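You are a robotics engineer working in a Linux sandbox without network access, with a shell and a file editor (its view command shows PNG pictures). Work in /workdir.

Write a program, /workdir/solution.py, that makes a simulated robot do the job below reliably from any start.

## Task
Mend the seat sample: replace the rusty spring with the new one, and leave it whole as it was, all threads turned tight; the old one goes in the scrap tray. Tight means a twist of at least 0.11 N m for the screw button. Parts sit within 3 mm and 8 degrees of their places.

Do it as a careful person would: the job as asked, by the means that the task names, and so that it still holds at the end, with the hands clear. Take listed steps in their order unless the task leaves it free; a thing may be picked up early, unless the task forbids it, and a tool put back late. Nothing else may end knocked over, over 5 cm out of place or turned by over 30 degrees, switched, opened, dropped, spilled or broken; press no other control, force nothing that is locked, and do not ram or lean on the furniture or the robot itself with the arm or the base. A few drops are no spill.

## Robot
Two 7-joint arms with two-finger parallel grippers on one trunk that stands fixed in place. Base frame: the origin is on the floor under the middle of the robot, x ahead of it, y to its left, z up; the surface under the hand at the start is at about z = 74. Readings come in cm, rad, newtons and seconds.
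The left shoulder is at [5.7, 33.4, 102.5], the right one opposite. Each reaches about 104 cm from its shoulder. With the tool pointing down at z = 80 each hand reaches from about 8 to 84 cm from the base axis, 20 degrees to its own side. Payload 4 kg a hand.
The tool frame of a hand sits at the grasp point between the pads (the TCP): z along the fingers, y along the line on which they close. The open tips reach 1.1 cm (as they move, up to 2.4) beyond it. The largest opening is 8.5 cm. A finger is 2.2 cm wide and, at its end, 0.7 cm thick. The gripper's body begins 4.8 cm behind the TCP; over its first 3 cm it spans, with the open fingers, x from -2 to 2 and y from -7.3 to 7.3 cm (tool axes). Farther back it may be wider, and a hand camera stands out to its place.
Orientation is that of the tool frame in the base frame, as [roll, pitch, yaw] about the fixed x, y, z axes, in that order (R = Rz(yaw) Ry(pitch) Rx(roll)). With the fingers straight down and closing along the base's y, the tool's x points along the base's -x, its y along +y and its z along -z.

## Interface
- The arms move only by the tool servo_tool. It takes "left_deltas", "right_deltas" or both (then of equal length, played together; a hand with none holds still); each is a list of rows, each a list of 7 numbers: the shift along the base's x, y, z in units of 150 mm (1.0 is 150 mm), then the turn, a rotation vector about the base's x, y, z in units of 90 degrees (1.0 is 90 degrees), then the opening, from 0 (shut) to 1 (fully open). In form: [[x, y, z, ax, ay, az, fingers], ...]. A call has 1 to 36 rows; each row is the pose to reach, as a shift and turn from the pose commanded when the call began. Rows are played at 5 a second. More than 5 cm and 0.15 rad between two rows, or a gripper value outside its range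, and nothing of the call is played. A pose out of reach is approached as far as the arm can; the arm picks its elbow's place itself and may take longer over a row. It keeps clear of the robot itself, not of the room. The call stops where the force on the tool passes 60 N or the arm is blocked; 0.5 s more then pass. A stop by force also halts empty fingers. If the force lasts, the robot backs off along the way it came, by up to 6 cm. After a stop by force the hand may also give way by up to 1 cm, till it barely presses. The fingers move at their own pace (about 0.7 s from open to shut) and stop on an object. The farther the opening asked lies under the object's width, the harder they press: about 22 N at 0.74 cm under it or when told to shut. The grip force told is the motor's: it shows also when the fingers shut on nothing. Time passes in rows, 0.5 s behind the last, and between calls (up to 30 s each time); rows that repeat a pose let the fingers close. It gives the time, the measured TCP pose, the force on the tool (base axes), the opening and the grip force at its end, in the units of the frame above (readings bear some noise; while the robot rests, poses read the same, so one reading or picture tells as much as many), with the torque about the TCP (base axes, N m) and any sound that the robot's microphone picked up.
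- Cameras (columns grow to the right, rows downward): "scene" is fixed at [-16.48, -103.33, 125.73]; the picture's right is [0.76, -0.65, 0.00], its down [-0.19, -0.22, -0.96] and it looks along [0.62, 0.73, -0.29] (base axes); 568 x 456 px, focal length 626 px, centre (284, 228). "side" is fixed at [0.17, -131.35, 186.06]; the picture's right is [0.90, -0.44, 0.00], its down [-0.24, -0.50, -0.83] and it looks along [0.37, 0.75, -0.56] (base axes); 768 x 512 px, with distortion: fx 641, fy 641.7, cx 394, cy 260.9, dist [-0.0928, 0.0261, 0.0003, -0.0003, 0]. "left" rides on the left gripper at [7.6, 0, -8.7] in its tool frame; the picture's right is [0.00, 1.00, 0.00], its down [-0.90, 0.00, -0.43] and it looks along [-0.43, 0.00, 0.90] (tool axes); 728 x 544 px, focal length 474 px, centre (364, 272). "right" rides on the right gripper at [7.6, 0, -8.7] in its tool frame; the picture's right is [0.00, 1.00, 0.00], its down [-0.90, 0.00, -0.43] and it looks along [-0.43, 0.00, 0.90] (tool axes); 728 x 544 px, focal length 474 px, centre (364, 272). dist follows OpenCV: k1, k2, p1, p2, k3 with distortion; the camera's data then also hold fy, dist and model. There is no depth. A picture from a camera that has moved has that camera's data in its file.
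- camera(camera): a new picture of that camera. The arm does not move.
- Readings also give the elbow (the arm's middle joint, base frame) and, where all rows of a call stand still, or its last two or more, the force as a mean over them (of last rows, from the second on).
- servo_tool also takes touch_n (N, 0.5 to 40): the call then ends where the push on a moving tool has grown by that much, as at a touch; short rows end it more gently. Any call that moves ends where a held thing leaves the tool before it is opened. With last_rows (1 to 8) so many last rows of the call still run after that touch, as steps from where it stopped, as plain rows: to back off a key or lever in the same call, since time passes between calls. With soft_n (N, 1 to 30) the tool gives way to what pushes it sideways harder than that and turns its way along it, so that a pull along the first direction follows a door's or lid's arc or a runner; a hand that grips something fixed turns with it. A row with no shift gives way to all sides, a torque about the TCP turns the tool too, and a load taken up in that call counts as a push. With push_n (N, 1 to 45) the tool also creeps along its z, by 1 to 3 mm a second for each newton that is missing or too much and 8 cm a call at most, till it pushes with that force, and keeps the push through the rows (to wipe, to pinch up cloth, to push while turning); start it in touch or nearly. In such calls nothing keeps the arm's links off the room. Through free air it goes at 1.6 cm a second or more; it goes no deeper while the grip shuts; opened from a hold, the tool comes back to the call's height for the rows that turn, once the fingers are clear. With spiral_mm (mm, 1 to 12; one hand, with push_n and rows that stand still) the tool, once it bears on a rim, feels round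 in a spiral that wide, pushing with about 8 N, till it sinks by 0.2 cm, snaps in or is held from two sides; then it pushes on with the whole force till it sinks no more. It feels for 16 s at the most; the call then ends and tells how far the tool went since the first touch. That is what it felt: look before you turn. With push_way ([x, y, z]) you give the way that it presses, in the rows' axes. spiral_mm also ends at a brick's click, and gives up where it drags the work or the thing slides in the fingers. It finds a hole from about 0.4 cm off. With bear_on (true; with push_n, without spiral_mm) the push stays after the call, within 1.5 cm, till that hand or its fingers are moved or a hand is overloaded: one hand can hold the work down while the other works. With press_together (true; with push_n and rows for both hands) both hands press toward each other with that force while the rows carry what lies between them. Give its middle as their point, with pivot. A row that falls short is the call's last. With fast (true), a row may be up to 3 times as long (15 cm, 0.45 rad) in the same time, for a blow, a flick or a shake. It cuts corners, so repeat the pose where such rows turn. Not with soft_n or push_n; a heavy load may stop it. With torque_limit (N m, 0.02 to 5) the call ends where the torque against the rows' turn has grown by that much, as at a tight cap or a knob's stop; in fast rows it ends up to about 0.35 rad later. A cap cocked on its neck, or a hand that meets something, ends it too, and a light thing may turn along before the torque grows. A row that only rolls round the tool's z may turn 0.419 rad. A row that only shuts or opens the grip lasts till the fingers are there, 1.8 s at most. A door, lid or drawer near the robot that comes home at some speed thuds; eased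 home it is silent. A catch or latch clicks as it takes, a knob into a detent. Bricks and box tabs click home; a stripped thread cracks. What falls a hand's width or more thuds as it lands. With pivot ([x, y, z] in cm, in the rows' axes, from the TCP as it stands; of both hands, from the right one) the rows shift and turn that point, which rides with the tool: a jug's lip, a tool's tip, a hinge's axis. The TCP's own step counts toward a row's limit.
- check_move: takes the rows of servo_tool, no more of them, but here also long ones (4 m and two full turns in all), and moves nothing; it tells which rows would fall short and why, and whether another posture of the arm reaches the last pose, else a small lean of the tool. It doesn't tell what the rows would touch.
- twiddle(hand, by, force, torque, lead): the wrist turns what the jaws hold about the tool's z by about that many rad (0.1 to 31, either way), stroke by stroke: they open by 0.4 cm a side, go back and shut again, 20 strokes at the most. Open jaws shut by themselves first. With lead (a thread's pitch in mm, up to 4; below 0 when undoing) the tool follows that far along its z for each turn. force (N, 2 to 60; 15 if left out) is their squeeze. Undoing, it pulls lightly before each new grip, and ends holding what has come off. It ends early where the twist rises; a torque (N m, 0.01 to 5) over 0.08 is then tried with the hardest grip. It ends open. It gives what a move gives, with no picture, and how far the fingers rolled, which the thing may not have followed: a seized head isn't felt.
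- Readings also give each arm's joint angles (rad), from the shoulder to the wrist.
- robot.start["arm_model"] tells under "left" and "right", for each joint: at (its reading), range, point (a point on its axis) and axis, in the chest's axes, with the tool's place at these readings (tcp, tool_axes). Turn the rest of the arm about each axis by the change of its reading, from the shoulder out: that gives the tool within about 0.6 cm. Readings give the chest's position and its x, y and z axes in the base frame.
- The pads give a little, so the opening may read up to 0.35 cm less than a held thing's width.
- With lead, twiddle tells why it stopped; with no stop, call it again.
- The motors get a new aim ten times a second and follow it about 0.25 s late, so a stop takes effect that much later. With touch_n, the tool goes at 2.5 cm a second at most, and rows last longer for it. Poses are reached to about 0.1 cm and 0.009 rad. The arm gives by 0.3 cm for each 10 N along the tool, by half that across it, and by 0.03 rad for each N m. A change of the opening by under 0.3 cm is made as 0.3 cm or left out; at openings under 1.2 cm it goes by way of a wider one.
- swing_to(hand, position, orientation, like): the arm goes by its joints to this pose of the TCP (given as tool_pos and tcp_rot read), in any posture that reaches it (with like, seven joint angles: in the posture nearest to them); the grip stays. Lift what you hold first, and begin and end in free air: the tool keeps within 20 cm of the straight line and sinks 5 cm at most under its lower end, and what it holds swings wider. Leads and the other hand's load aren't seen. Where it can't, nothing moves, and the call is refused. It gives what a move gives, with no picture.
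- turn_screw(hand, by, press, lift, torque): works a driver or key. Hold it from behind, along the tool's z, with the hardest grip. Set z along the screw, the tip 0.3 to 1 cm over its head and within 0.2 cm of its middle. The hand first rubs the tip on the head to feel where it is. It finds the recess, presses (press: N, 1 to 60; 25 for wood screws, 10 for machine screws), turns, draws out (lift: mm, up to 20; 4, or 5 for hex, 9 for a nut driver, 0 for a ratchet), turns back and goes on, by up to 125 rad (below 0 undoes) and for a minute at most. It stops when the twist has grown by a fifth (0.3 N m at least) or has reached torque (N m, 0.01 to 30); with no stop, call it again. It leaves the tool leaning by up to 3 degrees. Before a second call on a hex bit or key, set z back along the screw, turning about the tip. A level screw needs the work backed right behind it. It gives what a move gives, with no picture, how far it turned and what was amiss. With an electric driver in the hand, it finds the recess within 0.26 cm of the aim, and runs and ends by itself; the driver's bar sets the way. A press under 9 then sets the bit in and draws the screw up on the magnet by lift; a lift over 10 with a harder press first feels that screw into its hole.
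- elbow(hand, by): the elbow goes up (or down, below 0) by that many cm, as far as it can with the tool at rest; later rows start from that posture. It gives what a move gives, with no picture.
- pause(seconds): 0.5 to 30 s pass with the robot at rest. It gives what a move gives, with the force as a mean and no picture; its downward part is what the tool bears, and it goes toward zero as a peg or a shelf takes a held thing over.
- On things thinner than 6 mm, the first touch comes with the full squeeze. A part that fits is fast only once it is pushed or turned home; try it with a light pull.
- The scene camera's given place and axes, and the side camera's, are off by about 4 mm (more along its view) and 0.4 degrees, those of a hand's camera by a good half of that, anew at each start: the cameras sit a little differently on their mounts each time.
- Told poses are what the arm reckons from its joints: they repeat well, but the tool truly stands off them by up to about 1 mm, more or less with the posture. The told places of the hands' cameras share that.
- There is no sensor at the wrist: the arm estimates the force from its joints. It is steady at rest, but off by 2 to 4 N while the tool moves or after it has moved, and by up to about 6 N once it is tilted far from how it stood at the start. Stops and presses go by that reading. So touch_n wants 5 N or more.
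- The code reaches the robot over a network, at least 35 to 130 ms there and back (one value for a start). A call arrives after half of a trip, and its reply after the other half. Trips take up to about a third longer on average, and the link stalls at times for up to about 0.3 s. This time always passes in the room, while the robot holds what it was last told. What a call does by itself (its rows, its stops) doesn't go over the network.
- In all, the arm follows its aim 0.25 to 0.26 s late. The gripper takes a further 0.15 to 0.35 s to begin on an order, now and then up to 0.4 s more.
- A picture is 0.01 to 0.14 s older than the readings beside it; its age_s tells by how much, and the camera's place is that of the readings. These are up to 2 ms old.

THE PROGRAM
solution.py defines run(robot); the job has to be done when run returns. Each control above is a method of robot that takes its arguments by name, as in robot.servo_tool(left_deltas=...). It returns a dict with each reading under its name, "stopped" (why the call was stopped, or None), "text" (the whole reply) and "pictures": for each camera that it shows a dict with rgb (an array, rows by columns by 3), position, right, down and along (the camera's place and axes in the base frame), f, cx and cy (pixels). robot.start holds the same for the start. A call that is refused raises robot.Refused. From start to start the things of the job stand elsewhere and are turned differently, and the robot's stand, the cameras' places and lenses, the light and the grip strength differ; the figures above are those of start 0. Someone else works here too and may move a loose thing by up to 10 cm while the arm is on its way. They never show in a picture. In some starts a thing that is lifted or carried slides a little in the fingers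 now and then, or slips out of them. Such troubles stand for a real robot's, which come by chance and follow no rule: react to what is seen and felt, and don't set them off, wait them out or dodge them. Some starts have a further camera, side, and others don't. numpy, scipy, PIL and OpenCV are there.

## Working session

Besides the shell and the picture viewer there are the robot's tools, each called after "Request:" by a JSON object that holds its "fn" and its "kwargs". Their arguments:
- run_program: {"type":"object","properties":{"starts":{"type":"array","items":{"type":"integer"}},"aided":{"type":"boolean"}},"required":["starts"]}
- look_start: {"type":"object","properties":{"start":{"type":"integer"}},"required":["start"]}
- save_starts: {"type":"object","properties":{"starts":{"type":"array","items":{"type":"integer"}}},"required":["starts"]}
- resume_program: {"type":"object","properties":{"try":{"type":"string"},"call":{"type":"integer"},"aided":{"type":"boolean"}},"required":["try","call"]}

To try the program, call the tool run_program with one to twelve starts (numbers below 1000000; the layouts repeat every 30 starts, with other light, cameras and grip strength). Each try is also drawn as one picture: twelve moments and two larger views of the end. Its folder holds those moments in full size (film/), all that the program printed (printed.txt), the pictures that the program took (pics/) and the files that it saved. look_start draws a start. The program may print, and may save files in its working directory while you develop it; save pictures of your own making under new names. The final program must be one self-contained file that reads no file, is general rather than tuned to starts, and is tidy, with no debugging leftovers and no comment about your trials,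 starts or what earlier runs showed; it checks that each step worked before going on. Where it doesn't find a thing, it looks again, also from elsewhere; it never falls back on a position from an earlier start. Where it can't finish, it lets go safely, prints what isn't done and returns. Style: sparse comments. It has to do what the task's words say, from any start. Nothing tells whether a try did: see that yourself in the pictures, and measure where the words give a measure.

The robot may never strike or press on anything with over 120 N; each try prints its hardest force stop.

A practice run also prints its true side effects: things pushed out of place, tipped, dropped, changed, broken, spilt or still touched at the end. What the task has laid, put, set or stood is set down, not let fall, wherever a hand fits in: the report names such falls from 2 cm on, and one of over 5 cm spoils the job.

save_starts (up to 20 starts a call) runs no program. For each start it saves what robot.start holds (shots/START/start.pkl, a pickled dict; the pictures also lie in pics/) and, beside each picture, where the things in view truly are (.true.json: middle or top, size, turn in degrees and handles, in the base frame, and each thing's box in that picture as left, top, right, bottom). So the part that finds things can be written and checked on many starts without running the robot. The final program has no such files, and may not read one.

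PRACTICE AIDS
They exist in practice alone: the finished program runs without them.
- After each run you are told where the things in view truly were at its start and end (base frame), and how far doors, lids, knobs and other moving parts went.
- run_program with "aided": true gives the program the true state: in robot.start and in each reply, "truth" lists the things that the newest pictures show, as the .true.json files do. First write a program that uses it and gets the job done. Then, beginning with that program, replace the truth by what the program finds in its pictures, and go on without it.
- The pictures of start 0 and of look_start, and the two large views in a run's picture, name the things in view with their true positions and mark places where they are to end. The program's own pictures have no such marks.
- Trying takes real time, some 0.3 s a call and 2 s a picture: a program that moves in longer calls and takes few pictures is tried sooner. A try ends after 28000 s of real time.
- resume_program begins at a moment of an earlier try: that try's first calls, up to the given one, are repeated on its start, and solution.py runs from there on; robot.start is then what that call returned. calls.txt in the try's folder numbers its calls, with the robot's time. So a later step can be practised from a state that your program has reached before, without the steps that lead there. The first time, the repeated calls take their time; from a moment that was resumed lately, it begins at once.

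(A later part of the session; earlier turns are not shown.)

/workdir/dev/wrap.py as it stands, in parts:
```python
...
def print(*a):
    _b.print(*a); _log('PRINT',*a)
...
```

```bash
cd /workdir && cat src/e_arm.py
```

```text
class Setback(Exception):
    """A step went wrong; it may work when it is tried again."""


ARM_FOLDED, ARM_SPAN, WRIST_RANGE = 30.0, 72.7, 2.8
FULLY_OPEN, GUARD = 8.5, 12.0


class Arm:
    def __init__(self, robot, name, readings):
        self.robot, self.name, self.readings = robot, name, readings
        self.side = 1 if name == "left" else -1
        chest = Pose(readings["chest position"], np.transpose(readings["chest axes"]))
        self.shoulder = chest(readings["arm_model"][name]["point"][1])
        self.opening = min(self.width, FULLY_OPEN)
        self.mount, self.wood = None, None
        self.load, self.hold = None, None
        self.aim = self.pose

    def read(self, key):
        return self.readings[f"{self.name}_{key}"]

    @property
    def width(self):
        return self.read("gripper_width")

    @property
    def pose(self):
        return Pose(self.read("tool_pos"), Rotation.from_euler("xyz", self.read("tcp_rot")).as_matrix())

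    @property
    def heading(self):
        """The tool's heading, counted so that it does not wrap within the wrist's range."""
        rough = self.bearing(self.pose.p) - self.side * self.read("joint angles")[6]
        return rough + wrap(self.pose.heading - rough)

    def bearing(self, p):
        return np.arctan2(p[..., 1] - self.shoulder[1], p[..., 0] - self.shoulder[0])

    def slack(self, p):
        """How much reach is left with the tool pointing down at p."""
        return ARM_SPAN - np.linalg.norm(p + HAND_LENGTH * UP - self.shoulder, axis=-1)

    def reaches(self, tool):
        wrist = tool((0, 0, -HAND_LENGTH))
        span = np.linalg.norm(wrist - self.shoulder, axis=-1)
        return ((ARM_FOLDED < span) & (span < ARM_SPAN) & (self.slack(tool.p) > 0)
                & (np.abs(wrap(tool.heading - self.bearing(wrist))) < WRIST_RANGE))

    def roll_to(self, tool):
        bearing = self.bearing(tool.p)
        return bearing + wrap(tool.heading - bearing) - self.heading

    def drawn_in(self, p):
        """The nearest point at the same height that the tool can reach with ease."""
        out = (p - self.shoulder) * (1, 1, 0)
        most = np.sqrt(ARM_SPAN ** 2 - (p[2] + HAND_LENGTH - self.shoulder[2]) ** 2)
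        return p + out * (np.clip(np.linalg.norm(out), ARM_FOLDED + 4, most) / np.linalg.norm(out) - 1)

    def lowered(self, p):
        """The highest point at or under p that the tool can reach."""
        out = min(np.linalg.norm((p - self.shoulder)[:2]), ARM_SPAN)
        most = self.shoulder[2] - HAND_LENGTH + np.sqrt(ARM_SPAN ** 2 - out ** 2)
        return np.r_[p[:2], min(p[2], most)]

    def call(self, control, **arguments):
        reply = getattr(self.robot, control)(**arguments)
        self.readings.update(reply)
        if control in ("twiddle", "swing_to"):
            self.aim = self.pose
        return reply

    def track_aim(self, shift, vector, stopped):
        """Keeps the commanded pose, which is steadier than the measured one but must not drift from it."""
        aim, now = Pose(self.aim.p + shift, turn(vector) @ self.aim.R), self.pose
        offset, lean = now.p - aim.p, turn_vector(now.R @ aim.R.T)
        share = 1.0 if stopped or np.linalg.norm(offset) > 0.25 or np.linalg.norm(lean) > 0.02 else 0.3
        self.aim = Pose(aim.p + share * offset, turn(share * lean) @ aim.R)

    def play(self, steps, **options):
        """Plays (shift, turn vector) pairs from the pose now commanded. True if it ran to the end."""
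        rows = [[*map(float, np.r_[np.divide(shift, 15), np.divide(vector, np.pi / 2)]), self.opening / FULLY_OPEN]
                for shift, vector in steps]
        reply = self.call("servo_tool", **{f"{self.name}_deltas": rows}, **options)
        self.track_aim(*steps[-1], reply["stopped"])
        if self.load and self.read("gripper_force") < 0.3 and self.width < self.opening + 0.12:
            self.lose_load()
        return not reply["stopped"]

    def lose_load(self):
        part, self.load = self.load, None
        part.lose(self.pose * self.hold)
        raise Setback(f"the {part.name} is not in the hand")

    def follow(self, poses, **options):
        return self.play([(pose.p - self.aim.p, turn_vector(pose.R @ self.aim.R.T)) for pose in poses], **options)

    def shift(self, shift, **options):
        return self.play([(shift, np.zeros(3))], **options)

    def swivel(self):
        """The elbow's angle and distance outward from the upright plane through shoulder and wrist."""
        to_wrist = self.pose((0, 0, -HAND_LENGTH)) - self.shoulder
        across = np.cross(UP, to_wrist) / np.linalg.norm(to_wrist[:2])
        top = np.cross(to_wrist, across) / np.linalg.norm(to_wrist)
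        elbow = self.read("elbow") - self.shoulder
        return self.side * np.arctan2(elbow @ across, elbow @ top), self.side * elbow @ across

    def free_roll(self, way):
        """The elbow swings along with a roll; this much roll keeps it from swinging out into the room."""
        return 2 * np.pi if self.side * way > 0 else max(1.1, 1.1 - 5 * self.swivel()[0])

    def mind_elbow(self, inward=np.pi):
        angle, distance = self.swivel()
        if distance > 3 or angle < -inward:
            self.call("elbow", hand=self.name, by=30)

    def twist(self, angle, rise=0.0, **options):
        """Rolls about the upright and rises meanwhile. True if it ran to the end."""
        left = 1.0
        while left * abs(angle) > 0.01:
            share = min(left, self.free_roll(angle) / abs(angle))
            count = int(share * abs(angle) / 0.41) + 1
            if not self.play([(rise * t * UP, angle * t * UP) for t in share * ramp(count)], **options):
                return False
            left -= share
            self.mind_elbow()
        return True

    def go(self, goal, step=3.5, heading=None, **options):
        """Moves in a straight line, turning to the given heading if any. True if it got there.
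        Long rolls and leans are made in stages, so that the elbow can be taken in between them."""
        for _ in range(10):
            start, first = self.aim, self.heading + wrap(self.aim.heading - self.heading)
            sweep = wrap(goal.heading - first) if heading is None else heading - first
            lean = turn_vector(start.R.T @ turn(-sweep * UP) @ goal.R)
            roll, slant = abs(sweep) + 1e-3, np.linalg.norm(lean) + 1e-3
            count = 1 + int(max(np.linalg.norm(goal.p - start.p) / step, (roll + slant) / 0.125))
            rows = int(min(36, count * min(2.8 / roll, self.free_roll(sweep) / roll, 0.35 / slant)))
            if not self.follow([Pose(start.p + t * (goal.p - start.p), turn(t * sweep * UP) @ start.R @ turn(t * lean))
                                for t in ramp(count)[:rows]], **options):
                break
            if heading is not None or rows < count:
                self.mind_elbow(inward=0.6)
            if rows >= count:
                return True
        return False

    def insist(self, goal, **options):
        """Like go, but goes on after a stop while that brings it nearer, as the sense of touch can err."""
        for attempt in range(5):
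            gap = np.linalg.norm(goal.p - self.pose.p)
            if self.go(goal, **options):
                return True
            if attempt and np.linalg.norm(goal.p - self.pose.p) > gap - 0.4:
                break
        return False

    def reach(self, goal, **options):
        """For moves that must not meet anything."""
        if not self.insist(goal, **options):
            raise Setback(f"the {self.name} hand met something on its way")

    def unwind(self):
        """Swings into the plain posture if the upper arm is twisted or leans back."""
        joints = self.read("joint angles")
        if joints[1] < 0.1 or abs(joints[2]) > 1:
            place = self.shoulder + (35, -10 * self.side, 11)
            bearing = float(self.bearing(place))
            self.call("swing_to", hand=self.name, position=place.tolist(),
                      orientation=[np.pi, 0.0, bearing - self.side * WRIST_RANGE],
                      like=[-self.side * bearing, 0.2, 0.0, 1.4, 0.0, 1.55, WRIST_RANGE])

    def rise(self, height):
        here = self.pose
        if here.p[2] < height - 0.5:
            above = np.r_[here.p[:2], height]
            for p in (self.lowered(above), self.drawn_in(above)):
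                if p[2] > self.pose.p[2] + 0.3:
                    self.reach(Pose(p, erect(here).R))

    def travel(self, goal, height):
        """Goes up to the height, across, and down to the goal; it takes a lean only on the way down."""
        heading = self.bearing(goal.p) + np.clip(wrap(goal.heading - self.bearing(goal.p)), -2.9, 2.9)
        if np.linalg.norm((goal.p - self.pose.p)[:2]) < 0.6 and abs(heading - self.heading) < 0.03:
            return self.reach(goal)
        goal = Pose(goal.p, turn((heading - goal.heading) * UP) @ goal.R)
        above = np.r_[goal.p[:2], max(height, goal.p[2])]
        self.rise(height)
        self.reach(erect(Pose(self.drawn_in(above), goal.R)), heading=heading)
        for stop in (erect(Pose(self.lowered(above), goal.R)), goal):
            if self.pose.p[2] > stop.p[2] + 0.3 and self.slack(stop.p) > -0.1:
                self.reach(stop)

    def fingers(self, opening):
        if abs(opening - self.opening) > 0.05:
            self.opening = opening
            self.shift(np.zeros(3))

    def let_go(self, opening):
        self.load = None
        self.fingers(opening)

    def take(self, part, tool):
        """Shuts the fingers on the part, which this tool pose grips; harder off its middle."""
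        grip, width = part.pose.inverse() * tool, part.across(part.pose, tool)
        tight = max(0.0, width - part.squeeze - 0.06 * abs(grip.p[0]))
        self.fingers(tight)
        for _ in range(6):
            if not isinstance(part, Pad) or self.grips_calmly():
                break
            self.fingers(width + 0.5)
            self.fingers(tight)
        self.load, self.hold = part, part.hold(grip)

    @property
    def awkward(self):
        """Whether the load is held at a slant or off its middle."""
        return self.hold.R[2, 2] > -0.97 or abs(self.hold.p[0]) > 2

    def grips_calmly(self):
        """Foam can flutter between the fingers, and then they do not carry it."""
        calm, widths, forces = zip(*[(self.shift(np.zeros(3)), self.width, self.read("gripper_force"))
                                     for _ in range(4)][1:])
        return all(calm) and np.ptp(widths) < 0.1 and min(forces) > max(1.2, 0.5 * max(forces))

    def look(self, past_load=True):
        reply = self.call("camera", camera=self.name)
        picture = reply["pictures"][self.name]
        if self.mount is None:
            axes = np.transpose([picture[key] for key in ("right", "down", "along")])
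            self.mount = self.pose.inverse() * Pose(picture["position"], axes)
            self.wood = table_colour(picture["rgb"])
        view = View(picture, self.pose, self.width, self.mount, self.wood)
        if self.load and past_load:
            view.hide((self.pose * self.hold)(self.load.solid))
        return view

    def see_hold(self):
        """Sees how the load sits in the fingers now. Returns the view, or None if that stays unclear."""
        view, part = self.look(past_load=False), self.load
        best = part.fit_held(view, view.tool * self.hold, self.width)
        for slip in part.slips():
            if best.match > 0.72:
                break
            slipped = part.fit_held(view, view.tool * self.hold * slip, self.width)
            if slipped.match > max(0.72, best.match + 0.15):
                best = slipped
        if best.match > 0.45:
            self.hold = view.tool.inverse() * best.pose
            return view

    def check_hold(self):
        view = self.see_hold()
        if not view:
            raise Setback(f"the {self.load.name} does not sit right in the hand")
        return view

    def tool_for(self, pose):
        """The tool pose that puts the load at this pose."""
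        return pose * self.hold.inverse()

    def tool_over(self, pose):
        """Like tool_for, but higher by as much as the fingers would stand out below the load."""
        tool = self.tool_for(pose)
        return tool + shortfall(tool(hand_points(self.width)), self.load.foot(pose)) * UP

    def tug(self):
        """Pulls lightly upward and back. True if what the fingers grip held fast."""
        before = self.pose.p[2]
        self.shift(0.3 * UP)
        fast = self.pose.p[2] - before < 0.17
        self.shift(-0.3 * UP)
        return fast
```

```bash
cd /workdir && ls runs/031_start140 | head; cat runs/031_start140/printed.txt; sed -n 1,5p runs/031_start140/calls.txt; wc -l runs/031_start140/calls.txt; awk '$0 ~ /^ *4[0-9][0-9]/' runs/031_start140/calls.txt | head -100 | cut -c1-150
```

```text
calls.txt
film
film.png
pics
printed.txt
solution.py
Trying to take off the soft foam pad: the soft foam pad sticks on the rods
Trying to take off the felt pad: the felt pad sticks on the rods and slips in the fingers
Trying to take off the felt pad: the left hand met something on its way
Trying to take off the felt pad: the left hand met something on its way
Trying to take off the felt pad: the left hand met something on its way
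Trying to take off the felt pad: the left hand met something on its way
Trying to take off the felt pad: the felt pad is not in the hand
Trying to take off the felt pad: the felt pad lies where no hand can take it
Trying to take off the felt pad: the felt pad lies where no hand can take it
Not done: take off the felt pad; scrap the rusty spring; fit the new spring; put back the felt pad; put back the firm foam pad; put back the soft foam pad; put back the cover pad; screw on the left button; screw on the right button
1 4.3 s swing_to
2 4.4 s camera
3 4.7 s camera
4 5.5 s elbow
5 5.6 s camera
443 runs/031_start140/calls.txt
400 600.4 s camera
401 602.6 s servo_tool
402 602.7 s camera
403 604.9 s servo_tool
404 604.9 s camera
405 606.8 s servo_tool
406 608.1 s servo_tool
407 609.8 s servo_tool
408 611.2 s servo_tool
409 612.7 s servo_tool
410 614.1 s servo_tool
411 615.6 s servo_tool
412 617.0 s servo_tool
413 618.9 s servo_tool
414 619.9 s servo_tool
415 621.5 s servo_tool
416 622.5 s servo_tool
417 624.9 s servo_tool
418 627.2 s servo_tool
419 628.0 s elbow
420 630.5 s servo_tool
421 632.0 s elbow
422 633.0 s servo_tool
423 634.3 s servo_tool
424 635.3 s servo_tool
425 640.2 s servo_tool
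426 641.4 s servo_tool
427 642.5 s servo_tool
428 642.5 s camera
429 645.2 s servo_tool
430 645.3 s camera
431 648.3 s servo_tool
432 649.0 s servo_tool
433 649.1 s camera
434 654.9 s servo_tool
435 654.9 s camera
436 657.8 s servo_tool
437 657.8 s camera
438 660.7 s servo_tool
439 660.8 s camera
440 663.8 s servo_tool
441 664.5 s servo_tool
442 664.6 s camera
443 669.5 s servo_tool
```

```bash
cd /workdir && ls runs/031_start140/pics | grep png | tail -42 | tr '\n' ' '; echo; sed -n 360,400p runs/031_start140/calls.txt | tr '\n' ';'; cat dev/mont.py; cat dev/build.py
```

```text
348_left.png 353_left.png 361_left.png 364_left.png 366_left.png 368_left.png 370_left.png 372_left.png 374_left.png 376_left.png 378_left.png 380_left.png 382_left.png 388_left.png 396_left.png 400_left.png 402_left.png 404_left.png 409_left.png 417_left.png 419_left.png 422_left.png 424_left.png 426_left.png 428_left.png 430_left.png 432_left.png 434_left.png 436_left.png 439_left.png 441_left.png 443_left.png 445_left.png 447_left.png 449_left.png 474_left.png 476_left.png 479_left.png 482_left.png 484_left.png 486_left.png 489_left.png 
360 541.8 s servo_tool;361 541.8 s camera;362 542.8 s servo_tool;363 544.0 s servo_tool;364 545.1 s servo_tool;365 546.6 s servo_tool;366 546.7 s camera;367 547.5 s servo_tool;368 548.8 s servo_tool;369 549.5 s servo_tool;370 550.3 s servo_tool;371 551.0 s servo_tool;372 551.8 s servo_tool;373 552.9 s servo_tool;374 553.0 s camera;375 557.2 s servo_tool;376 557.2 s camera;377 558.4 s servo_tool;378 558.5 s camera;379 559.7 s servo_tool;380 559.7 s camera;381 563.9 s servo_tool;382 564.0 s camera;383 570.5 s servo_tool;384 570.6 s camera;385 571.9 s servo_tool;386 571.9 s camera;387 576.1 s servo_tool;388 576.1 s camera;389 582.7 s servo_tool;390 582.8 s camera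;391 584.0 s servo_tool;392 584.0 s camera;393 588.2 s servo_tool;394 588.3 s camera;395 594.9 s servo_tool;396 594.9 s camera;397 596.1 s servo_tool;398 596.1 s camera;399 600.4 s servo_tool;400 600.4 s camera;import sys,cv2,numpy as np
def mont(files,out,cols,scale=1.0):
    ims=[cv2.imread(f) for f in files]
    h=max(i.shape[0] for i in ims);w=max(i.shape[1] for i in ims)
    rows=(len(ims)+cols-1)//cols
    M=np.zeros((rows*h,cols*w,3),np.uint8)
    for k,i in enumerate(ims):
        M[k//cols*h:k//cols*h+i.shape[0],k%cols*w:k%cols*w+i.shape[1]]=i
    cv2.imwrite(out,cv2.resize(M,None,fx=scale,fy=scale,interpolation=cv2.INTER_AREA))
if __name__=='__main__':
    mont(sys.argv[4:],sys.argv[1],int(sys.argv[2]),float(sys.argv[3]))
"""build.py final | dev [last] | resume RUN first [last] ; env EXP=file adds an experiment"""
import sys,glob,os
src=''.join(open(f).read() for f in sorted(glob.glob('/workdir/src/[a-y]_*.py')))
a=sys.argv[1:]
if a[0]!='final':
    state,first,last=(None,0,int(a[1]) if len(a)>1 else None) if a[0]=='dev' else (a[1],int(a[2]),int(a[3]) if len(a)>3 else None)
    src+=f'\nSTATE,FIRST,LAST,EXPERIMENT={state!r},{first},{last},None\n'+open('/workdir/dev/wrap.py').read()
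    if os.environ.get('EXP'): src+=open(os.environ['EXP']).read()
    if state: os.system(f"grep '==== step {first} ' /workdir/runs/{state}/log.txt")
compile(src,'solution.py','exec'); open('/workdir/solution.py','w').write(src); print(len(src.split('\n')),'lines')
```

```bash
cd /workdir && cat src/c_parts.py
```

```text
# Straight edges of the fully open finger on the tool's +y side.
FINGER_EDGES = [
    ((-0.6, 4.25, 1.203), (0.6, 4.25, 1.203), "dark"),
    ((-1.084, 4.25, -2.2), (-1.084, 4.25, 0.4), "dark"),
    ((1.122, 4.377, 0.4), (1.122, 4.377, -2.5), "dark"),
    ((1.122, 4.89, -2.5), (1.122, 4.89, -0.6), "dark"),
    ((1.122, 4.28, 0.82), (1.122, 4.8, 0.82), None),
    ((1.122, 4.4, -2.549), (1.122, 4.8, -2.549), "dark"),
]
HELD = 1e-4


def finger_model(view, pose):
    return [trace(view, pose, np.array([a, b][::side]) * (1, side, 1), 3.0, inside)
            for side in (1, -1) for a, b, inside in FINGER_EDGES]


def find_mount(view):
    """How the camera must be moved on the hand for the open fingers to appear where they are."""
    edges = [e for e in finger_model(view, view.tool) if e.inside]
    points = np.concatenate([e.points for e in edges])[::2]
    normals = np.concatenate([e.in_picture(view, view.tool)[1] for e in edges])[::2]
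    brightness = cv2.GaussianBlur(np.log(view.rgb.sum(2) + 10), (0, 0), 1.5)
    shifts = box(*[np.arange(-0.8, 0.81, 0.08)] * 3)
    uv = view.project(view.tool(points + shifts[:, None]))
    contrast = sample(brightness, uv + 2 * normals) - sample(brightness, uv - 2 * normals)
    start = view.tool * Pose(shifts[np.argmax(np.clip(contrast, -0.3, 0.3).sum(1))])
    spread = (0.3, 0.3, 0.3, 0.005, 0.005, 0.005, 0.001)
    fingers = fit([view], start, finger_model, spread, (5, 3, 2), masked=False)
    return fingers.pose.inverse() * view.tool if fingers.match > 0.75 else None


class Part:
    """A loose thing. grip is the TCP in its frame, wide the opening to come with and squeeze how far to shut
    under its width. A part that has got away is astray from its last pose, and awry once it is found."""

    reaches, least_match, least_fallen, peek = (20, 10, 5, 3, 2), 0.6, 0.5, 10 * UP

    def __init__(self, name, colour, solid, grip=(0, 0, 0), wide=0.0, squeeze=0.75):
        self.name, self.colour, self.solid = name, colour, solid
        self.grip, self.wide, self.squeeze = np.array(grip, float), wide, squeeze
        self.height = solid[:, 2].max()
        self.middle = self.height / 2 * UP
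        self.pose, self.astray, self.awry = None, None, False
        self.failed_grips = []

    def lose(self, pose):
        self.pose, self.astray, self.awry = None, pose, False

    def has_balked(self, arm, tool):
        return any(user is arm and np.linalg.norm(tool.p - other.p) < 2
                   and np.linalg.norm(turn_vector(tool.R @ other.R.T)) < 0.25 for user, other in self.failed_grips)

    def foot(self, pose):
        return pose(self.solid)[:, 2].min()

    def across(self, pose, tool):
        """Its width between the fingers."""
        return np.ptp(pose(self.solid) @ tool.R[:, 1])

    def sits_at(self, seat):
        """Whether its anchors are at the seat's, or no higher over them than its rod or peg allows."""
        off = np.abs(seat.inverse()(self.pose(self.anchors))) - np.abs(self.anchors)
        return (np.abs(off) < (self.play, self.play, self.rise)).all()

    def standing(self, vector):
        """The pose in which it stands on the origin, turned by this vector."""
        pose = leaning(self.middle, vector)
        return pose + -self.foot(pose) * UP

    def model(self, view, pose):
        return [silhouette(view, pose, self.solid, self.colour)]

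    def headings(self):
        return np.radians(np.arange(0, 180, 5))

    def fit_resting(self, views, start, sink=HELD, pitch=HELD):
        return fit(views, start, self.model, (1.0, 1.0, sink, HELD, pitch, 0.1, HELD), self.reaches)

    def fit_between(self, view):
        return self.fit_resting([view], self.pose)


class Tray(Part):
    reaches, least_match, floor = (20, 10, 5, 3), 0.4, 0.4
    walls = [wall * (side, side, 1) for side in (1, -1)
             for wall in (box((4.8, 5.25), (-6.45, 6.45), (0, 2.7)), box((-5.25, 5.25), (6.0, 6.45), (0, 2.7)))]
    walls.append(box((-5, 5), (-6, 6), (0, floor)))

    def __init__(self):
        corners = box((-4.1, 4.1), (-5.3, 5.3), (0,))[:, None] + lathe([(0, 1.15), (2.7, 1.15)], 16)
        super().__init__("scrap tray", "red", corners.reshape(-1, 3))

    def holds(self, part):
        return (np.abs(self.pose.inverse()(part.pose(part.middle))) < (4.0, 5.0, 4.5)).all()


class Round(Part):
    """core is the point on its axis that comes between the fingers."""

    guesses, tumble, slant_doubt, depth_doubt = 30, (1, 1, 1, 0.3, 0.3, HELD, HELD), 0.1, 0.45
    most_lean, tilt_cost = 0.75, 12
    attitudes = list(lathe([(0, 1.0), (0, np.pi / 2)], 8)) + [(np.pi, 0, 0)]

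    def headings(self):
        return [0.0]

    def grips(self, pose):
        """Tool poses to take it with, each with a cost. A leaning hand can turn it toward upright;
        by its ends it can only be carried to a better place."""
        axis = pose.R[:, 2]
        headings = np.radians(np.arange(0, 360, 10))
        if pose.tilt > 0.1:
            headings = np.arctan2(*axis[1::-1]) + np.radians(np.arange(0, 360, 90 if pose.tilt > 1.3 else 180))
        low = pose(self.core)[2] - self.foot(pose) < 0.8
        for heading in headings:
            ahead = upright(pose(self.core), heading)
            by_ends = abs(axis @ ahead.R[:, 1]) > 0.7
            tilt = np.pi if by_ends else np.arctan2(axis @ ahead.R[:, 0], axis[2])
            reach = np.zeros(3) if by_ends else self.grip - self.core
            for lean in self.most_lean * np.array([0, 0.5, 1, -0.5, -1]):
                remains = max(0, abs(wrap(tilt - lean)) - self.most_lean)
                cost = self.tilt_cost * remains + 4 * abs(lean) + 0.5 * (lean < 0) + by_ends
                for aside in np.sign(lean) * np.array([0.7, 0.3]) if low and lean else [0]:
                    yield ahead * pitched(lean) * pointing_down(reach - (aside, 0, 0), 0.0), cost

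    def hold(self, grip):
        return grip.inverse() * upright((0, 0, 0), np.arctan2(grip.R[0, 1], -grip.R[1, 1]))

    def best_stand(self, hold):
        """How near to upright the hand can stand it: on its foot, its side or its head."""
        if abs(hold.R[1, 2]) > 0.7 or not self.tilt_cost:
            return self.standing(turn_vector(pointing_down((0, 0, 0), 0.0).R @ hold.R))
        tilt = np.arctan2(hold.R[0, 2], -hold.R[2, 2])
        rest = np.pi / 2 * np.ceil((abs(tilt) - self.most_lean - 0.2) / (np.pi / 2)) * np.sign(tilt)
        return self.standing((0, np.clip(rest, tilt - self.most_lean, tilt + self.most_lean), 0))

    def turned_over(self, pose):
        return pose * leaning(self.middle, (np.pi, 0, 0))

    def likeliest(self, view, pose):
        """Its outline hardly tells which end is which: the hole in its foot does, or else its last pose."""
        if pose.tilt < 0.3:
            pose = upright(pose(self.middle) - self.middle)
        if pose.R[:, 2] @ self.astray.R[:, 2] < -0.5:
            pose = self.turned_over(pose)
        sight = pose.inverse()(view.camera.p) - self.middle
        if abs(sight[2]) < 0.5 * np.linalg.norm(sight):
            return pose
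        face = self.height * (sight[2] > 0)
        inner, outer = (sample(view.colour[..., 2], view.project(pose(lathe([(face, r) for r in radii], 16)))[None])
                        for radii in ((0, 0.15, 0.3, 0.45), (0.9, 1.1)))
        hole = np.percentile(inner, 10) < np.median(outer) - 0.6
        return self.turned_over(pose) if hole == (sight[2] > 0) else pose

    def fit_resting(self, views, start, sink=HELD, pitch=HELD):
        return fit(views, start, self.model, (1.0, 1.0, sink, pitch, pitch, HELD, HELD), self.reaches)

    def slips(self):
        leans = [(0, 0.3, 0), (0, -0.3, 0)] + list(lathe([(0, 0.55)], 8))
        return ([Pose((shift, 0, 0)) for shift in (0.7, -0.7, 1.5, -1.5)]
                + [leaning(self.middle, lean) + (shift, 0, 0) for shift in (0, 0.8, -0.8) for lean in leans])

    def fit_held(self, view, start, opening):
        """The outline shows a lean only roughly, so a small one is taken for none."""
        fits = [fit([view], start, self.model, (0.5, 0.05, 0.3, lean / 2, lean, HELD, HELD), (32,) + self.reaches,
                    self.middle) for lean in (HELD, 0.15)]
        lean = np.linalg.norm(turn_vector(fits[1].pose.R @ start.R.T))
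        return fits[1] if lean > 0.05 and fits[1].match > fits[0].match else fits[0]


class Spring(Round):
    reaches, least_match, least_fallen, core = (20, 10, 6, 4), 0.68, 0.62, 2.9 * UP
    anchors, play, rise = box((0,), (0,), (0, 5.85)), 0.35, 0.45

    def __init__(self, name, colour):
        profile = [(5.85 * t, 2.07 + 0.395 * np.sin(np.pi * t) ** 0.64) for t in np.linspace(0, 1, 11)]
        super().__init__(name, colour, lathe(profile), (0, 0, 3.8), 6.8, 0.73)


class RustySpring(Spring):
    """As scrap, it need not be stood up."""

    tilt_cost = 0

    def likeliest(self, view, pose):
        return upright(pose(self.middle) - self.middle) if pose.tilt < 0.3 else pose


class Button(Round):
    core = 0.5 * UP
    anchors, play, rise = box((0,), (0,), (0, 1.7)), 0.6, 1.2

    def __init__(self, name, end):
        dome = [(1.72 - 0.715 * t * t, 1.55 * t) for t in (1, 0.92, 0.8, 0.6, 0.4, 0.2)]
        super().__init__(name, "yellow", lathe([(0, 1.55)] + dome), (0, 0, 2.65), 4.6, 0.9)
        self.end, self.turns = end, THREAD_TURNS


class Pad(Part):
    """Held lightly by its middle: a hard squeeze narrows the holes, and a tilted pad wedges on the rods."""

    width, peek = 5.45, np.array([7.0, 0.0, 12.5])
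    guesses, tumble, slant_doubt, depth_doubt = 4, (1, 1, 1, 0.3, 0.1, 0.1, HELD), 0.0, 1.3
    attitudes = [(0.6, 0, 0), (-0.6, 0, 0), (np.pi / 2, 0, 0), (0, 0.25, 0), (0, -0.25, 0)]

    def __init__(self, name, colour, level, height, rounding=0.03):
        super().__init__(name, colour, rounded_box(29.6, self.width, height, rounding), (0, 0, 2.35), 7.0)
        self.level, self.rise = level, ROD_TOP + 0.6 - level
        self.anchors, self.play = box((ROD_AT, -ROD_AT), (0,), (0,)), 0.6

    def grips(self, pose):
        """Tool poses to take it with, each with a cost that grows toward its ends and with a roll against it."""
        roll, pitch, heading = Rotation.from_matrix(pose.R).as_euler("xyz")
        for lean in {0.0, *np.clip(roll, (-0.3, -0.6), (0.3, 0.6))} if abs(roll) < 1.1 else {0.0}:
            frame = upright(pose(self.middle), heading) * pitched(np.clip(pitch, -0.5, 0.5)) * rolled(lean)
            depth = -self.foot(frame.inverse() * pose * Pose(R=np.diag([0, 1, 1])))
            for x in (0, 4, -4, 8, -8, 11, -11, 13.3, -13.3):
                place = frame.inverse()(pose(self.middle + (x, 0, 0))) + max(self.grip[2] - depth, depth - 1.6) * UP
                yield frame * pointing_down(place, 0.0), 0.6 * abs(x) + 4 * abs(roll - lean)

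    def presses(self, pose):
        """Tool poses that put the shut fingertips on an end, each with the way to drag it and a cost."""
        for end, lean, roll in itertools.product((1, -1), (0, 0.3, 0.6), (0, 0.3, -0.3)):
            top = pose(self.middle + (13.3 * end, 0, 0)) + min(self.height / 2 / np.cos(pose.tilt), 2.7) * UP
            tip = upright(top, pose.heading) * pitched(end * lean) * rolled(roll)
            way = upright((0, 0, 0), pose.heading)((end, 0, 0))
            yield tip * pointing_down(finger_reach(0) * UP, 0.0), way, 2 * (lean + abs(roll))

    def hold(self, grip):
        return grip.inverse()

    def best_stand(self, hold):
        """Let go on an edge, it lies down by itself; one that stands on its side is tipped a little."""
        roll = np.arctan2(hold.R[1, 2], -hold.R[2, 2])
        return self.standing((roll * (0 if abs(roll) < 0.15 else 1 if abs(roll) < 1.1 else 0.72), 0, 0))

    def likeliest(self, view, pose):
        """It is the same whichever way round it lies, and its outline shows a roll only roughly."""
        roll, pitch, heading = Rotation.from_matrix(pose.R).as_euler("xyz")
        roll = wrap(2 * roll) / 2
        angles = roll * (abs(roll) > 0.25), pitch * (abs(pitch) > 0.03), heading
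        pose = Pose(pose(self.middle), Rotation.from_euler("xyz", angles).as_matrix())
        return pose * upright(-self.middle, np.pi * (np.cos(heading - 0.5) < 0))

    def fit_resting(self, views, start, sink=HELD, pitch=HELD):
        spread = (1.0, 1.0, sink, HELD, pitch, 0.1, 0.01 if sink == HELD else HELD)
        return fit(views, start, self.model, spread, self.reaches)

    def fit_between(self, view):
        return fit([view], self.pose, self.model, (HELD, 1.0, HELD, HELD, HELD, 0.1, 0.02), self.reaches)

    def slips(self):
        return [leaning(self.middle, (0, sign * angle, 0)) + sign * rise * UP for sign in (1, -1)
                for angle, rise in [(0, 0.5), (0.08, 0), (0.2, 0), (0, 1.0), (0.35, 0)]]

    def fit_held(self, view, start, opening):
        spread = (HELD, 0.1, 0.5, 0.005, 0.1, 0.02, 0.002)
        return fit([view], start, self.model, spread, (32,) + self.reaches, self.middle,
                   min(1.0, (opening - 0.05) / self.width))


# The sample, in a frame on the table under its middle.
ROD_AT, ROD_SHOULDER, ROD_TOP = 12.8, 18.2, 19.4
SLAT_TOP, PEG_TOP, COVER_TOP = 6.2, 7.1, 18.6
SLOTS = (-8.1, -2.7, 2.7, 8.1)
PITCH, THREAD_TURNS = 0.1, 6.1
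BOARD = box((-18, 18), (-5, 5), (0, 2.6))
SLAT = box((-14.8, 14.8), (-2.75, 2.75), (0, SLAT_TOP))
BLOCKS = [box((x - 1.9, x + 1.9), (-2.75, 2.75), (SLAT_TOP, 12.2)) for x in (ROD_AT, -ROD_AT)]
ROD = lathe([(0, 0.35), (ROD_TOP, 0.35)], 8)


def block_model(view, pose):
    return [silhouette(view, pose, block, "green") for block in BLOCKS]


def find_rod(view, guess, covered):
    """The foot of the rod that stands within 3 mm of the guess: where its tip's outline has the most contrast."""
    tip = lathe([(COVER_TOP if covered else 18.25, 0.315), (19.0, 0.325), (19.3, 0.2)], 24)
    edges = silhouette(view, Pose(guess), tip, None, 1.5)
    normals = edges.in_picture(view, Pose(guess))[1]
    feet = guess + box(*[np.arange(-0.3, 0.31, 0.01)] * 2, (0,))
    uv, image = view.project(feet[:, None] + edges.points), np.sqrt(view.rgb)
    contrast = np.linalg.norm(sample(image, uv + 1.2 * normals) - sample(image, uv - 1.2 * normals), axis=2)
    return feet[np.argmax(np.sqrt(contrast).sum(1))]
```

```bash
cd /workdir && P=runs/031_start140/pics; python3 dev/mont.py /tmp/m.png 4 0.5 $P/{417,419,422,424,428,430,434,436,439,441,443,445,447,449,474,476}_left.png; cat $P/449_left.json | head -30; cat dev/wrap.py
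```

```text
{"position": [60.21, 11.51, 107.42], "right": [0.9985, 0.0532, 0.0149], "down": [0.0528, -0.9982, 0.0273], "along": [0.0163, -0.0264, -0.9995], "f": 474.0, "cx": 364.0, "cy": 272.0, "age_s": 0.041}

# ---- development wrapper
import builtins as _b, pickle as _pk, time as _t, os as _os, traceback as _tb
np.set_printoptions(precision=2,suppress=True,linewidth=250)
_T0=_t.time(); _N=[0]; _TRUTH={}; _HELD={}; _PIC=[None]
def _log(*a):
    with open('log.txt','a') as f: _b.print(*a,file=f)
def print(*a):
    _b.print(*a); _log('PRINT',*a)
_call=Arm.call
def _c(self,control,**kw):
    try: r=_call(self,control,**kw)
    except Exception as e:
        _N[0]+=0; _log('REFUSED',control,e); raise
    _N[0]+=1; h=self.name; L=self.readings
    rows=kw.get(h+'_deltas'); opt={k:v for k,v in kw.items() if not k.endswith('deltas') and k not in('hand','camera')}
    if control=='camera':
        _PIC[0]=_N[0]; _log(f"#{_N[0]} pic {h}")
        _pk.dump(dict(cam={k:v for k,v in r['pictures'][h].items() if k!='rgb'},tool=(self.pose.p,self.pose.R),width=self.width,mount=self.mount and (self.mount.p,self.mount.R),wood=self.wood,hand=h,truth=r.get('truth'),hold=self.load and (self.load.name,self.hold.p,self.hold.R)),open(f'v{_N[0]}.pkl','wb'))
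    else:
        d=f"n={len(rows)} d={np.array(rows[-1][:3])*15} a={np.array(rows[-1][3:6])*np.pi/2} o={rows[-1][6]*8.5:.1f}" if rows else control
        _log(f"#{_N[0]}[{L['time']:.0f}|{_t.time()-_T0:.0f}] {h[0]} {d} {opt or ''} -> {self.pose.p} h={self.heading:.2f} q7={self.read('joint angles')[6]:.2f} el={self.read('elbow')[1]:.0f} F={self.read('force')} Tz={self.read('torque')[2]} w={self.width} gf={self.read('gripper_force')}",'STOP' if r.get('stopped') else '')
        extra=[l for l in r['text'].split('\n') if l and not l.startswith(('time','left_','right_','chest','hardest','stops so far','left joints allow','right joints allow'))]
        if extra: _log('     ~',' | '.join(extra)[:260])
    if self.load and r.get('truth'):
        key={'right button':'screw button','left button':'screw button'}.get(self.load.name,self.load.name)
        ts=[t for t in r['truth'] if t['name']==key and 'tilt' in t]
        if ts:
            t=min(ts,key=lambda t:np.linalg.norm(t['centre']-self.pose.p)); c=self.pose.inverse()(t['centre']); o=_HELD.get(h)
            if o is None or np.linalg.norm(c-o[0])>.3 or abs(t['tilt']-o[1])>3: _log('     H',key,c,'tilt',t['tilt'],'' if o is None else 'CHANGED'); _HELD[h]=(c,t['tilt'])
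    else: _HELD[h]=None
    if control=='camera':
        for t in [t for t in r.get('truth') or [] if 'centre' in t and 'tilt' in t]:
            k=t['name']; v=(tuple(t['centre']),t['yaw'],t['tilt']); S=_TRUTH.setdefault(k,set())
            if v not in S and k not in('frame block',) and 'card' not in k:
                if _N[0]>6 or 'spring' in k or 'cover' in k: _log('     T',k,*v,t['foot_top_z'][0])
                S.add(v)
    return r
Arm.call=_c
def _trace(cls,name,show):
    f=getattr(cls,name) if cls else globals()[name]
    def g(*a,**k):
        r=f(*a,**k); _log('    ',name,show(r,*a,**k)); return r
    setattr(cls,name,g) if cls else globals().__setitem__(name,g)
def _ps(P): return f"{P.p} h={np.degrees(P.heading):.2f} tilt={np.degrees(P.tilt):.2f}" if P else 'None'
for _cls in(Part,Round,Pad): _trace(_cls,'fit_resting',lambda r,s,v,st,*a,**k:f"{s.name} {_ps(r.pose)} moved={r.pose.p-st.p} m={r.match:.2f}/{r.sure:.2f} s={r.seen:.2f}")
for _cls in(Pad,Round): _trace(_cls,'fit_held',lambda r,s,v,st,*a,**k:f"{s.name} hold={(v.tool.inverse()*r.pose).p} rot={np.degrees(turn_vector((v.tool.inverse()*r.pose).R@np.diag([1,-1,-1])))} world={_ps(r.pose)} m={r.match:.2f} s={r.seen:.2f}")
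_trace(Pad,'fit_between',lambda r,s,v:f"{s.name} {_ps(r.pose)} moved={r.pose.p-s.pose.p} m={r.match:.2f}")
_trace(None,'find_rod',lambda r,v,g,*a,**k:f"{r} moved={None if r is None else r-g}")
_trace(None,'find_mount',lambda r,v:r and f"{r.p} {turn_vector(r.R)*1000}")
_trace(Job,'free_spot',lambda r,s,a,p,*x,**k:f"{p.name} {_ps(r)} rel={r.p-s.sample.p}")
_trace(Job,'inspect',lambda r,s,*a,**k:_ps(s.sample))
_trace(Job,'feel_table',lambda r,s,*a,**k:s.table.top)
_trace(Job,'ease',lambda r,s,l,z,c:f"{s.left.load.name[:4]} to {l:.2f} size {z} lag {r-l} slip {s.left.hold(s.left.load.middle)[2]-(s.left.load.grip-s.left.load.middle)[2]:.2f} pitch {np.degrees(turn_vector(s.left.hold.R@np.diag([1,-1,-1])))[1]:.1f} gf {s.left.read('gripper_force')}")
_trace(Job,'hangs',lambda r,s,*a:r)
_trace(Arm,'tug',lambda r,s,*a,**k:r)
def _save(job,path):
    robot=job.left.robot
    for a in job.arms: a.robot=None
    pics=job.left.readings.pop('pictures',None)
    def enc(o):
        if isinstance(o,Pose): return ('Pose',o.p,o.R)
        if isinstance(o,Part): return ('Part',o.name)
        if isinstance(o,list): return ('list',[enc(x) for x in o])
        return ('raw',o)
    skip=('troubles','arms','left','right','table','pads','buttons','parts','rusty','spring','tray')
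    st=dict(job={k:enc(v) for k,v in job.__dict__.items() if k not in skip},table=job.table.__dict__,n=_N[0],arm_model=job.left.readings['arm_model'],
        parts={p.name:{k:enc(v) for k,v in p.__dict__.items() if k not in('solid','grip','wide','squeeze','anchors','rise','play','middle','colour','height','level','failed_grips')} for p in job.parts},
        arms=[{k:enc(getattr(a,k)) for k in('opening','mount','wood','load','hold')} for a in job.arms])
    _pk.dump(st,open(path,'wb'))
    for a in job.arms: a.robot=robot
def _load(robot,path):
    st=_pk.load(open(path,'rb')); robot.start.setdefault('arm_model',st['arm_model']); job=Job(robot)
    def dec(e):
        if e[0]=='Pose': return Pose(e[1],e[2])
        if e[0]=='Part': return [p for p in job.parts if p.name==e[1]][0]
        if e[0]=='list': return [dec(x) for x in e[1]]
        return e[1]
    for k,v in st['job'].items(): setattr(job,k,dec(v))
    job.table.__dict__.update(st['table']); _N[0]=st['n']
    for p in job.parts:
        for k,v in st['parts'][p.name].items(): setattr(p,k,dec(v))
    for a,d in zip(job.arms,st['arms']):
        for k,v in d.items(): setattr(a,k,dec(v))
    return job
_persist=Job.persist
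def _p(self,title,step,arguments):
    k=[s[0] for s in _steps(self)].index(title)
    _log(f'==== step {k} {title} at call {_N[0]}'); _save(self,f'state{k}.pkl')
    return _persist(self,title,step,arguments)
Job.persist=_p
_steps=Job.steps
Job.steps=lambda self:_steps(self)[FIRST:LAST]
def run(robot):
    job=_load(robot,f'/workdir/runs/{STATE}/state{FIRST}.pkl') if STATE else Job(robot)
    try: EXPERIMENT(job) if EXPERIMENT else job.work()
    except Exception:
        _log(_tb.format_exc()); _b.print(_tb.format_exc()[-600:])
    _log('END',_N[0],job.left.readings['time'],_t.time()-_T0)
_trace(Job,'sighting',lambda r,s,v,p,*l:f"{p.name} n={len(v)} {r and (r(p.middle).round(1),round(np.degrees(np.arccos(r.R[2,2]))),round(np.degrees(r.heading)))}")
_trace(Job,'take_stock',lambda r,s,v,p,pose:f"{p.name} {pose(p.middle)} rel={s.sample.inverse()(pose(p.middle)).round()} tilt={np.degrees(np.arccos(pose.R[2,2])):.0f} h={np.degrees(pose.heading):.0f} awry={p.awry} fitted={p in s.fitted}")
_trace(Job,'best_grip',lambda r,s,a,p,pose:f"{p.name} {a.name} "+(f"{(pose.inverse()*r).p} lean={r.tilt:.2f} h={r.heading:.1f}" if r else 'None'))
_trace(Job,'draw_out',lambda r,s,p:p.name)
_trace(Job,'parking',lambda r,s,a:f"{a.load.name} {_ps(r)} awkward={a.awkward}")
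```

View /tmp/m.png

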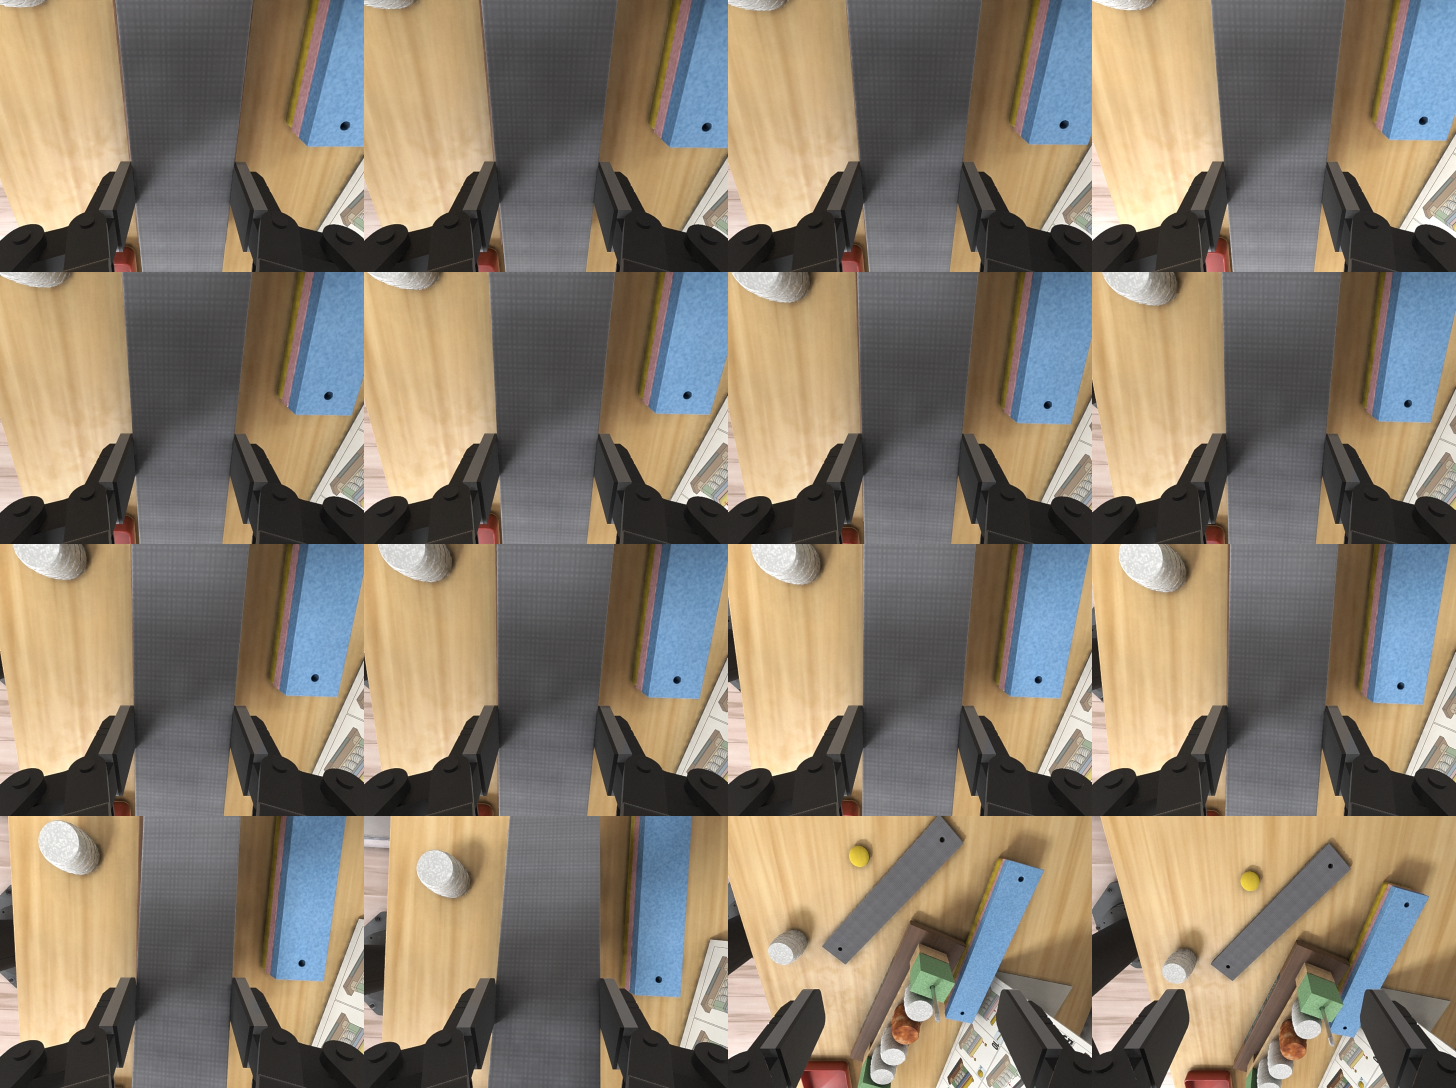

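```bash
cd /workdir && python3 - <<'E'
import json,glob,numpy as np
P='runs/031_start140/pics/'
for n in [396,400,402,404,409,417,419,422,424,426,428,430,432,434,436,439,441,443,445,447,449,474]:
    d=json.load(open(P+f'{n}_left.json'))
    r=np.array(d['right']);dn=np.array(d['down']);al=np.array(d['along'])
    # tool axes: right=y ; down=(-.9,0,-.43); along=(-.43,0,.9)
    x=-.9*dn-.43*al; z=-.43*dn+.9*al
    tcp=np.array(d['position'])-7.6*x+8.7*z
    print(n,tcp.round(2),'yaw',round(np.degrees(np.arctan2(x[1],x[0])),2),'pitch',round(np.degrees(np.arcsin(x[2])),2),'roll',round(np.degrees(np.arcsin(r[2])),2))
E
ls runs/031_start140/film; sed -n 340,360p runs/031_start140/calls.txt | tr '\n' ';'
```

```text
396 [73.96 28.05 92.18] yaw 90.24 pitch -0.09 roll -0.07
400 [ 60.45  15.11 105.44] yaw 90.34 pitch 0.04 roll 0.1
402 [60.46 17.04 94.65] yaw 89.74 pitch 0.06 roll 0.19
404 [ 6.045e+01 -9.000e-02  9.482e+01] yaw 89.82 pitch -0.0 roll -0.01
409 [60.47  8.47 88.45] yaw 89.83 pitch -0.03 roll -0.07
417 [60.45  8.63 89.22] yaw 90.07 pitch 0.13 roll 0.06
419 [60.46  8.53 89.53] yaw 90.44 pitch 1.21 roll 0.03
422 [60.48  8.55 90.33] yaw 90.59 pitch 1.67 roll 0.04
424 [60.49  8.57 91.25] yaw 90.66 pitch 1.16 roll -0.22
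426 [60.43  8.5  91.33] yaw 90.67 pitch 1.95 roll 0.36
428 [60.45  8.46 91.39] yaw 90.85 pitch 3.28 roll 0.13
430 [60.49  8.45 92.19] yaw 91.17 pitch 4.0 roll -0.01
432 [60.48  8.31 92.26] yaw 91.54 pitch 6.23 roll -0.1
434 [60.48  8.34 92.3 ] yaw 91.73 pitch 8.27 roll 0.3
436 [60.49  8.26 93.05] yaw 91.57 pitch 8.97 roll 0.18
439 [60.5   8.14 93.11] yaw 91.94 pitch 10.33 roll 0.3
441 [60.48  8.11 93.23] yaw 92.28 pitch 11.13 roll 0.54
443 [60.51  8.17 94.04] yaw 92.29 pitch 11.42 roll 0.05
445 [60.47  8.13 94.04] yaw 92.6 pitch 14.04 roll 0.4
447 [60.49  8.16 95.21] yaw 92.91 pitch 16.78 roll 0.55
449 [60.55  8.12 96.41] yaw 93.43 pitch 23.9 roll 0.85
474 [ 68.84  29.15 106.94] yaw 89.88 pitch 0.21 roll 0.25
00_0s.png
01_28s.png
02_57s.png
03_95s.png
04_124s.png
05_164s.png
06_203s.png
07_260s.png
08_329s.png
09_452s.png
10_558s.png
11_670s.png
340 520.9 s camera;341 522.5 s servo_tool;342 523.3 s servo_tool;343 525.0 s servo_tool;344 526.2 s servo_tool;345 527.5 s servo_tool;346 527.5 s camera;347 529.0 s servo_tool;348 530.3 s servo_tool;349 531.4 s servo_tool;350 532.2 s servo_tool;351 533.4 s servo_tool;352 534.5 s servo_tool;353 534.6 s camera;354 535.5 s servo_tool;355 536.5 s servo_tool;356 538.2 s servo_tool;357 538.3 s camera;358 539.8 s servo_tool;359 539.8 s camera;360 541.8 s servo_tool;
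```

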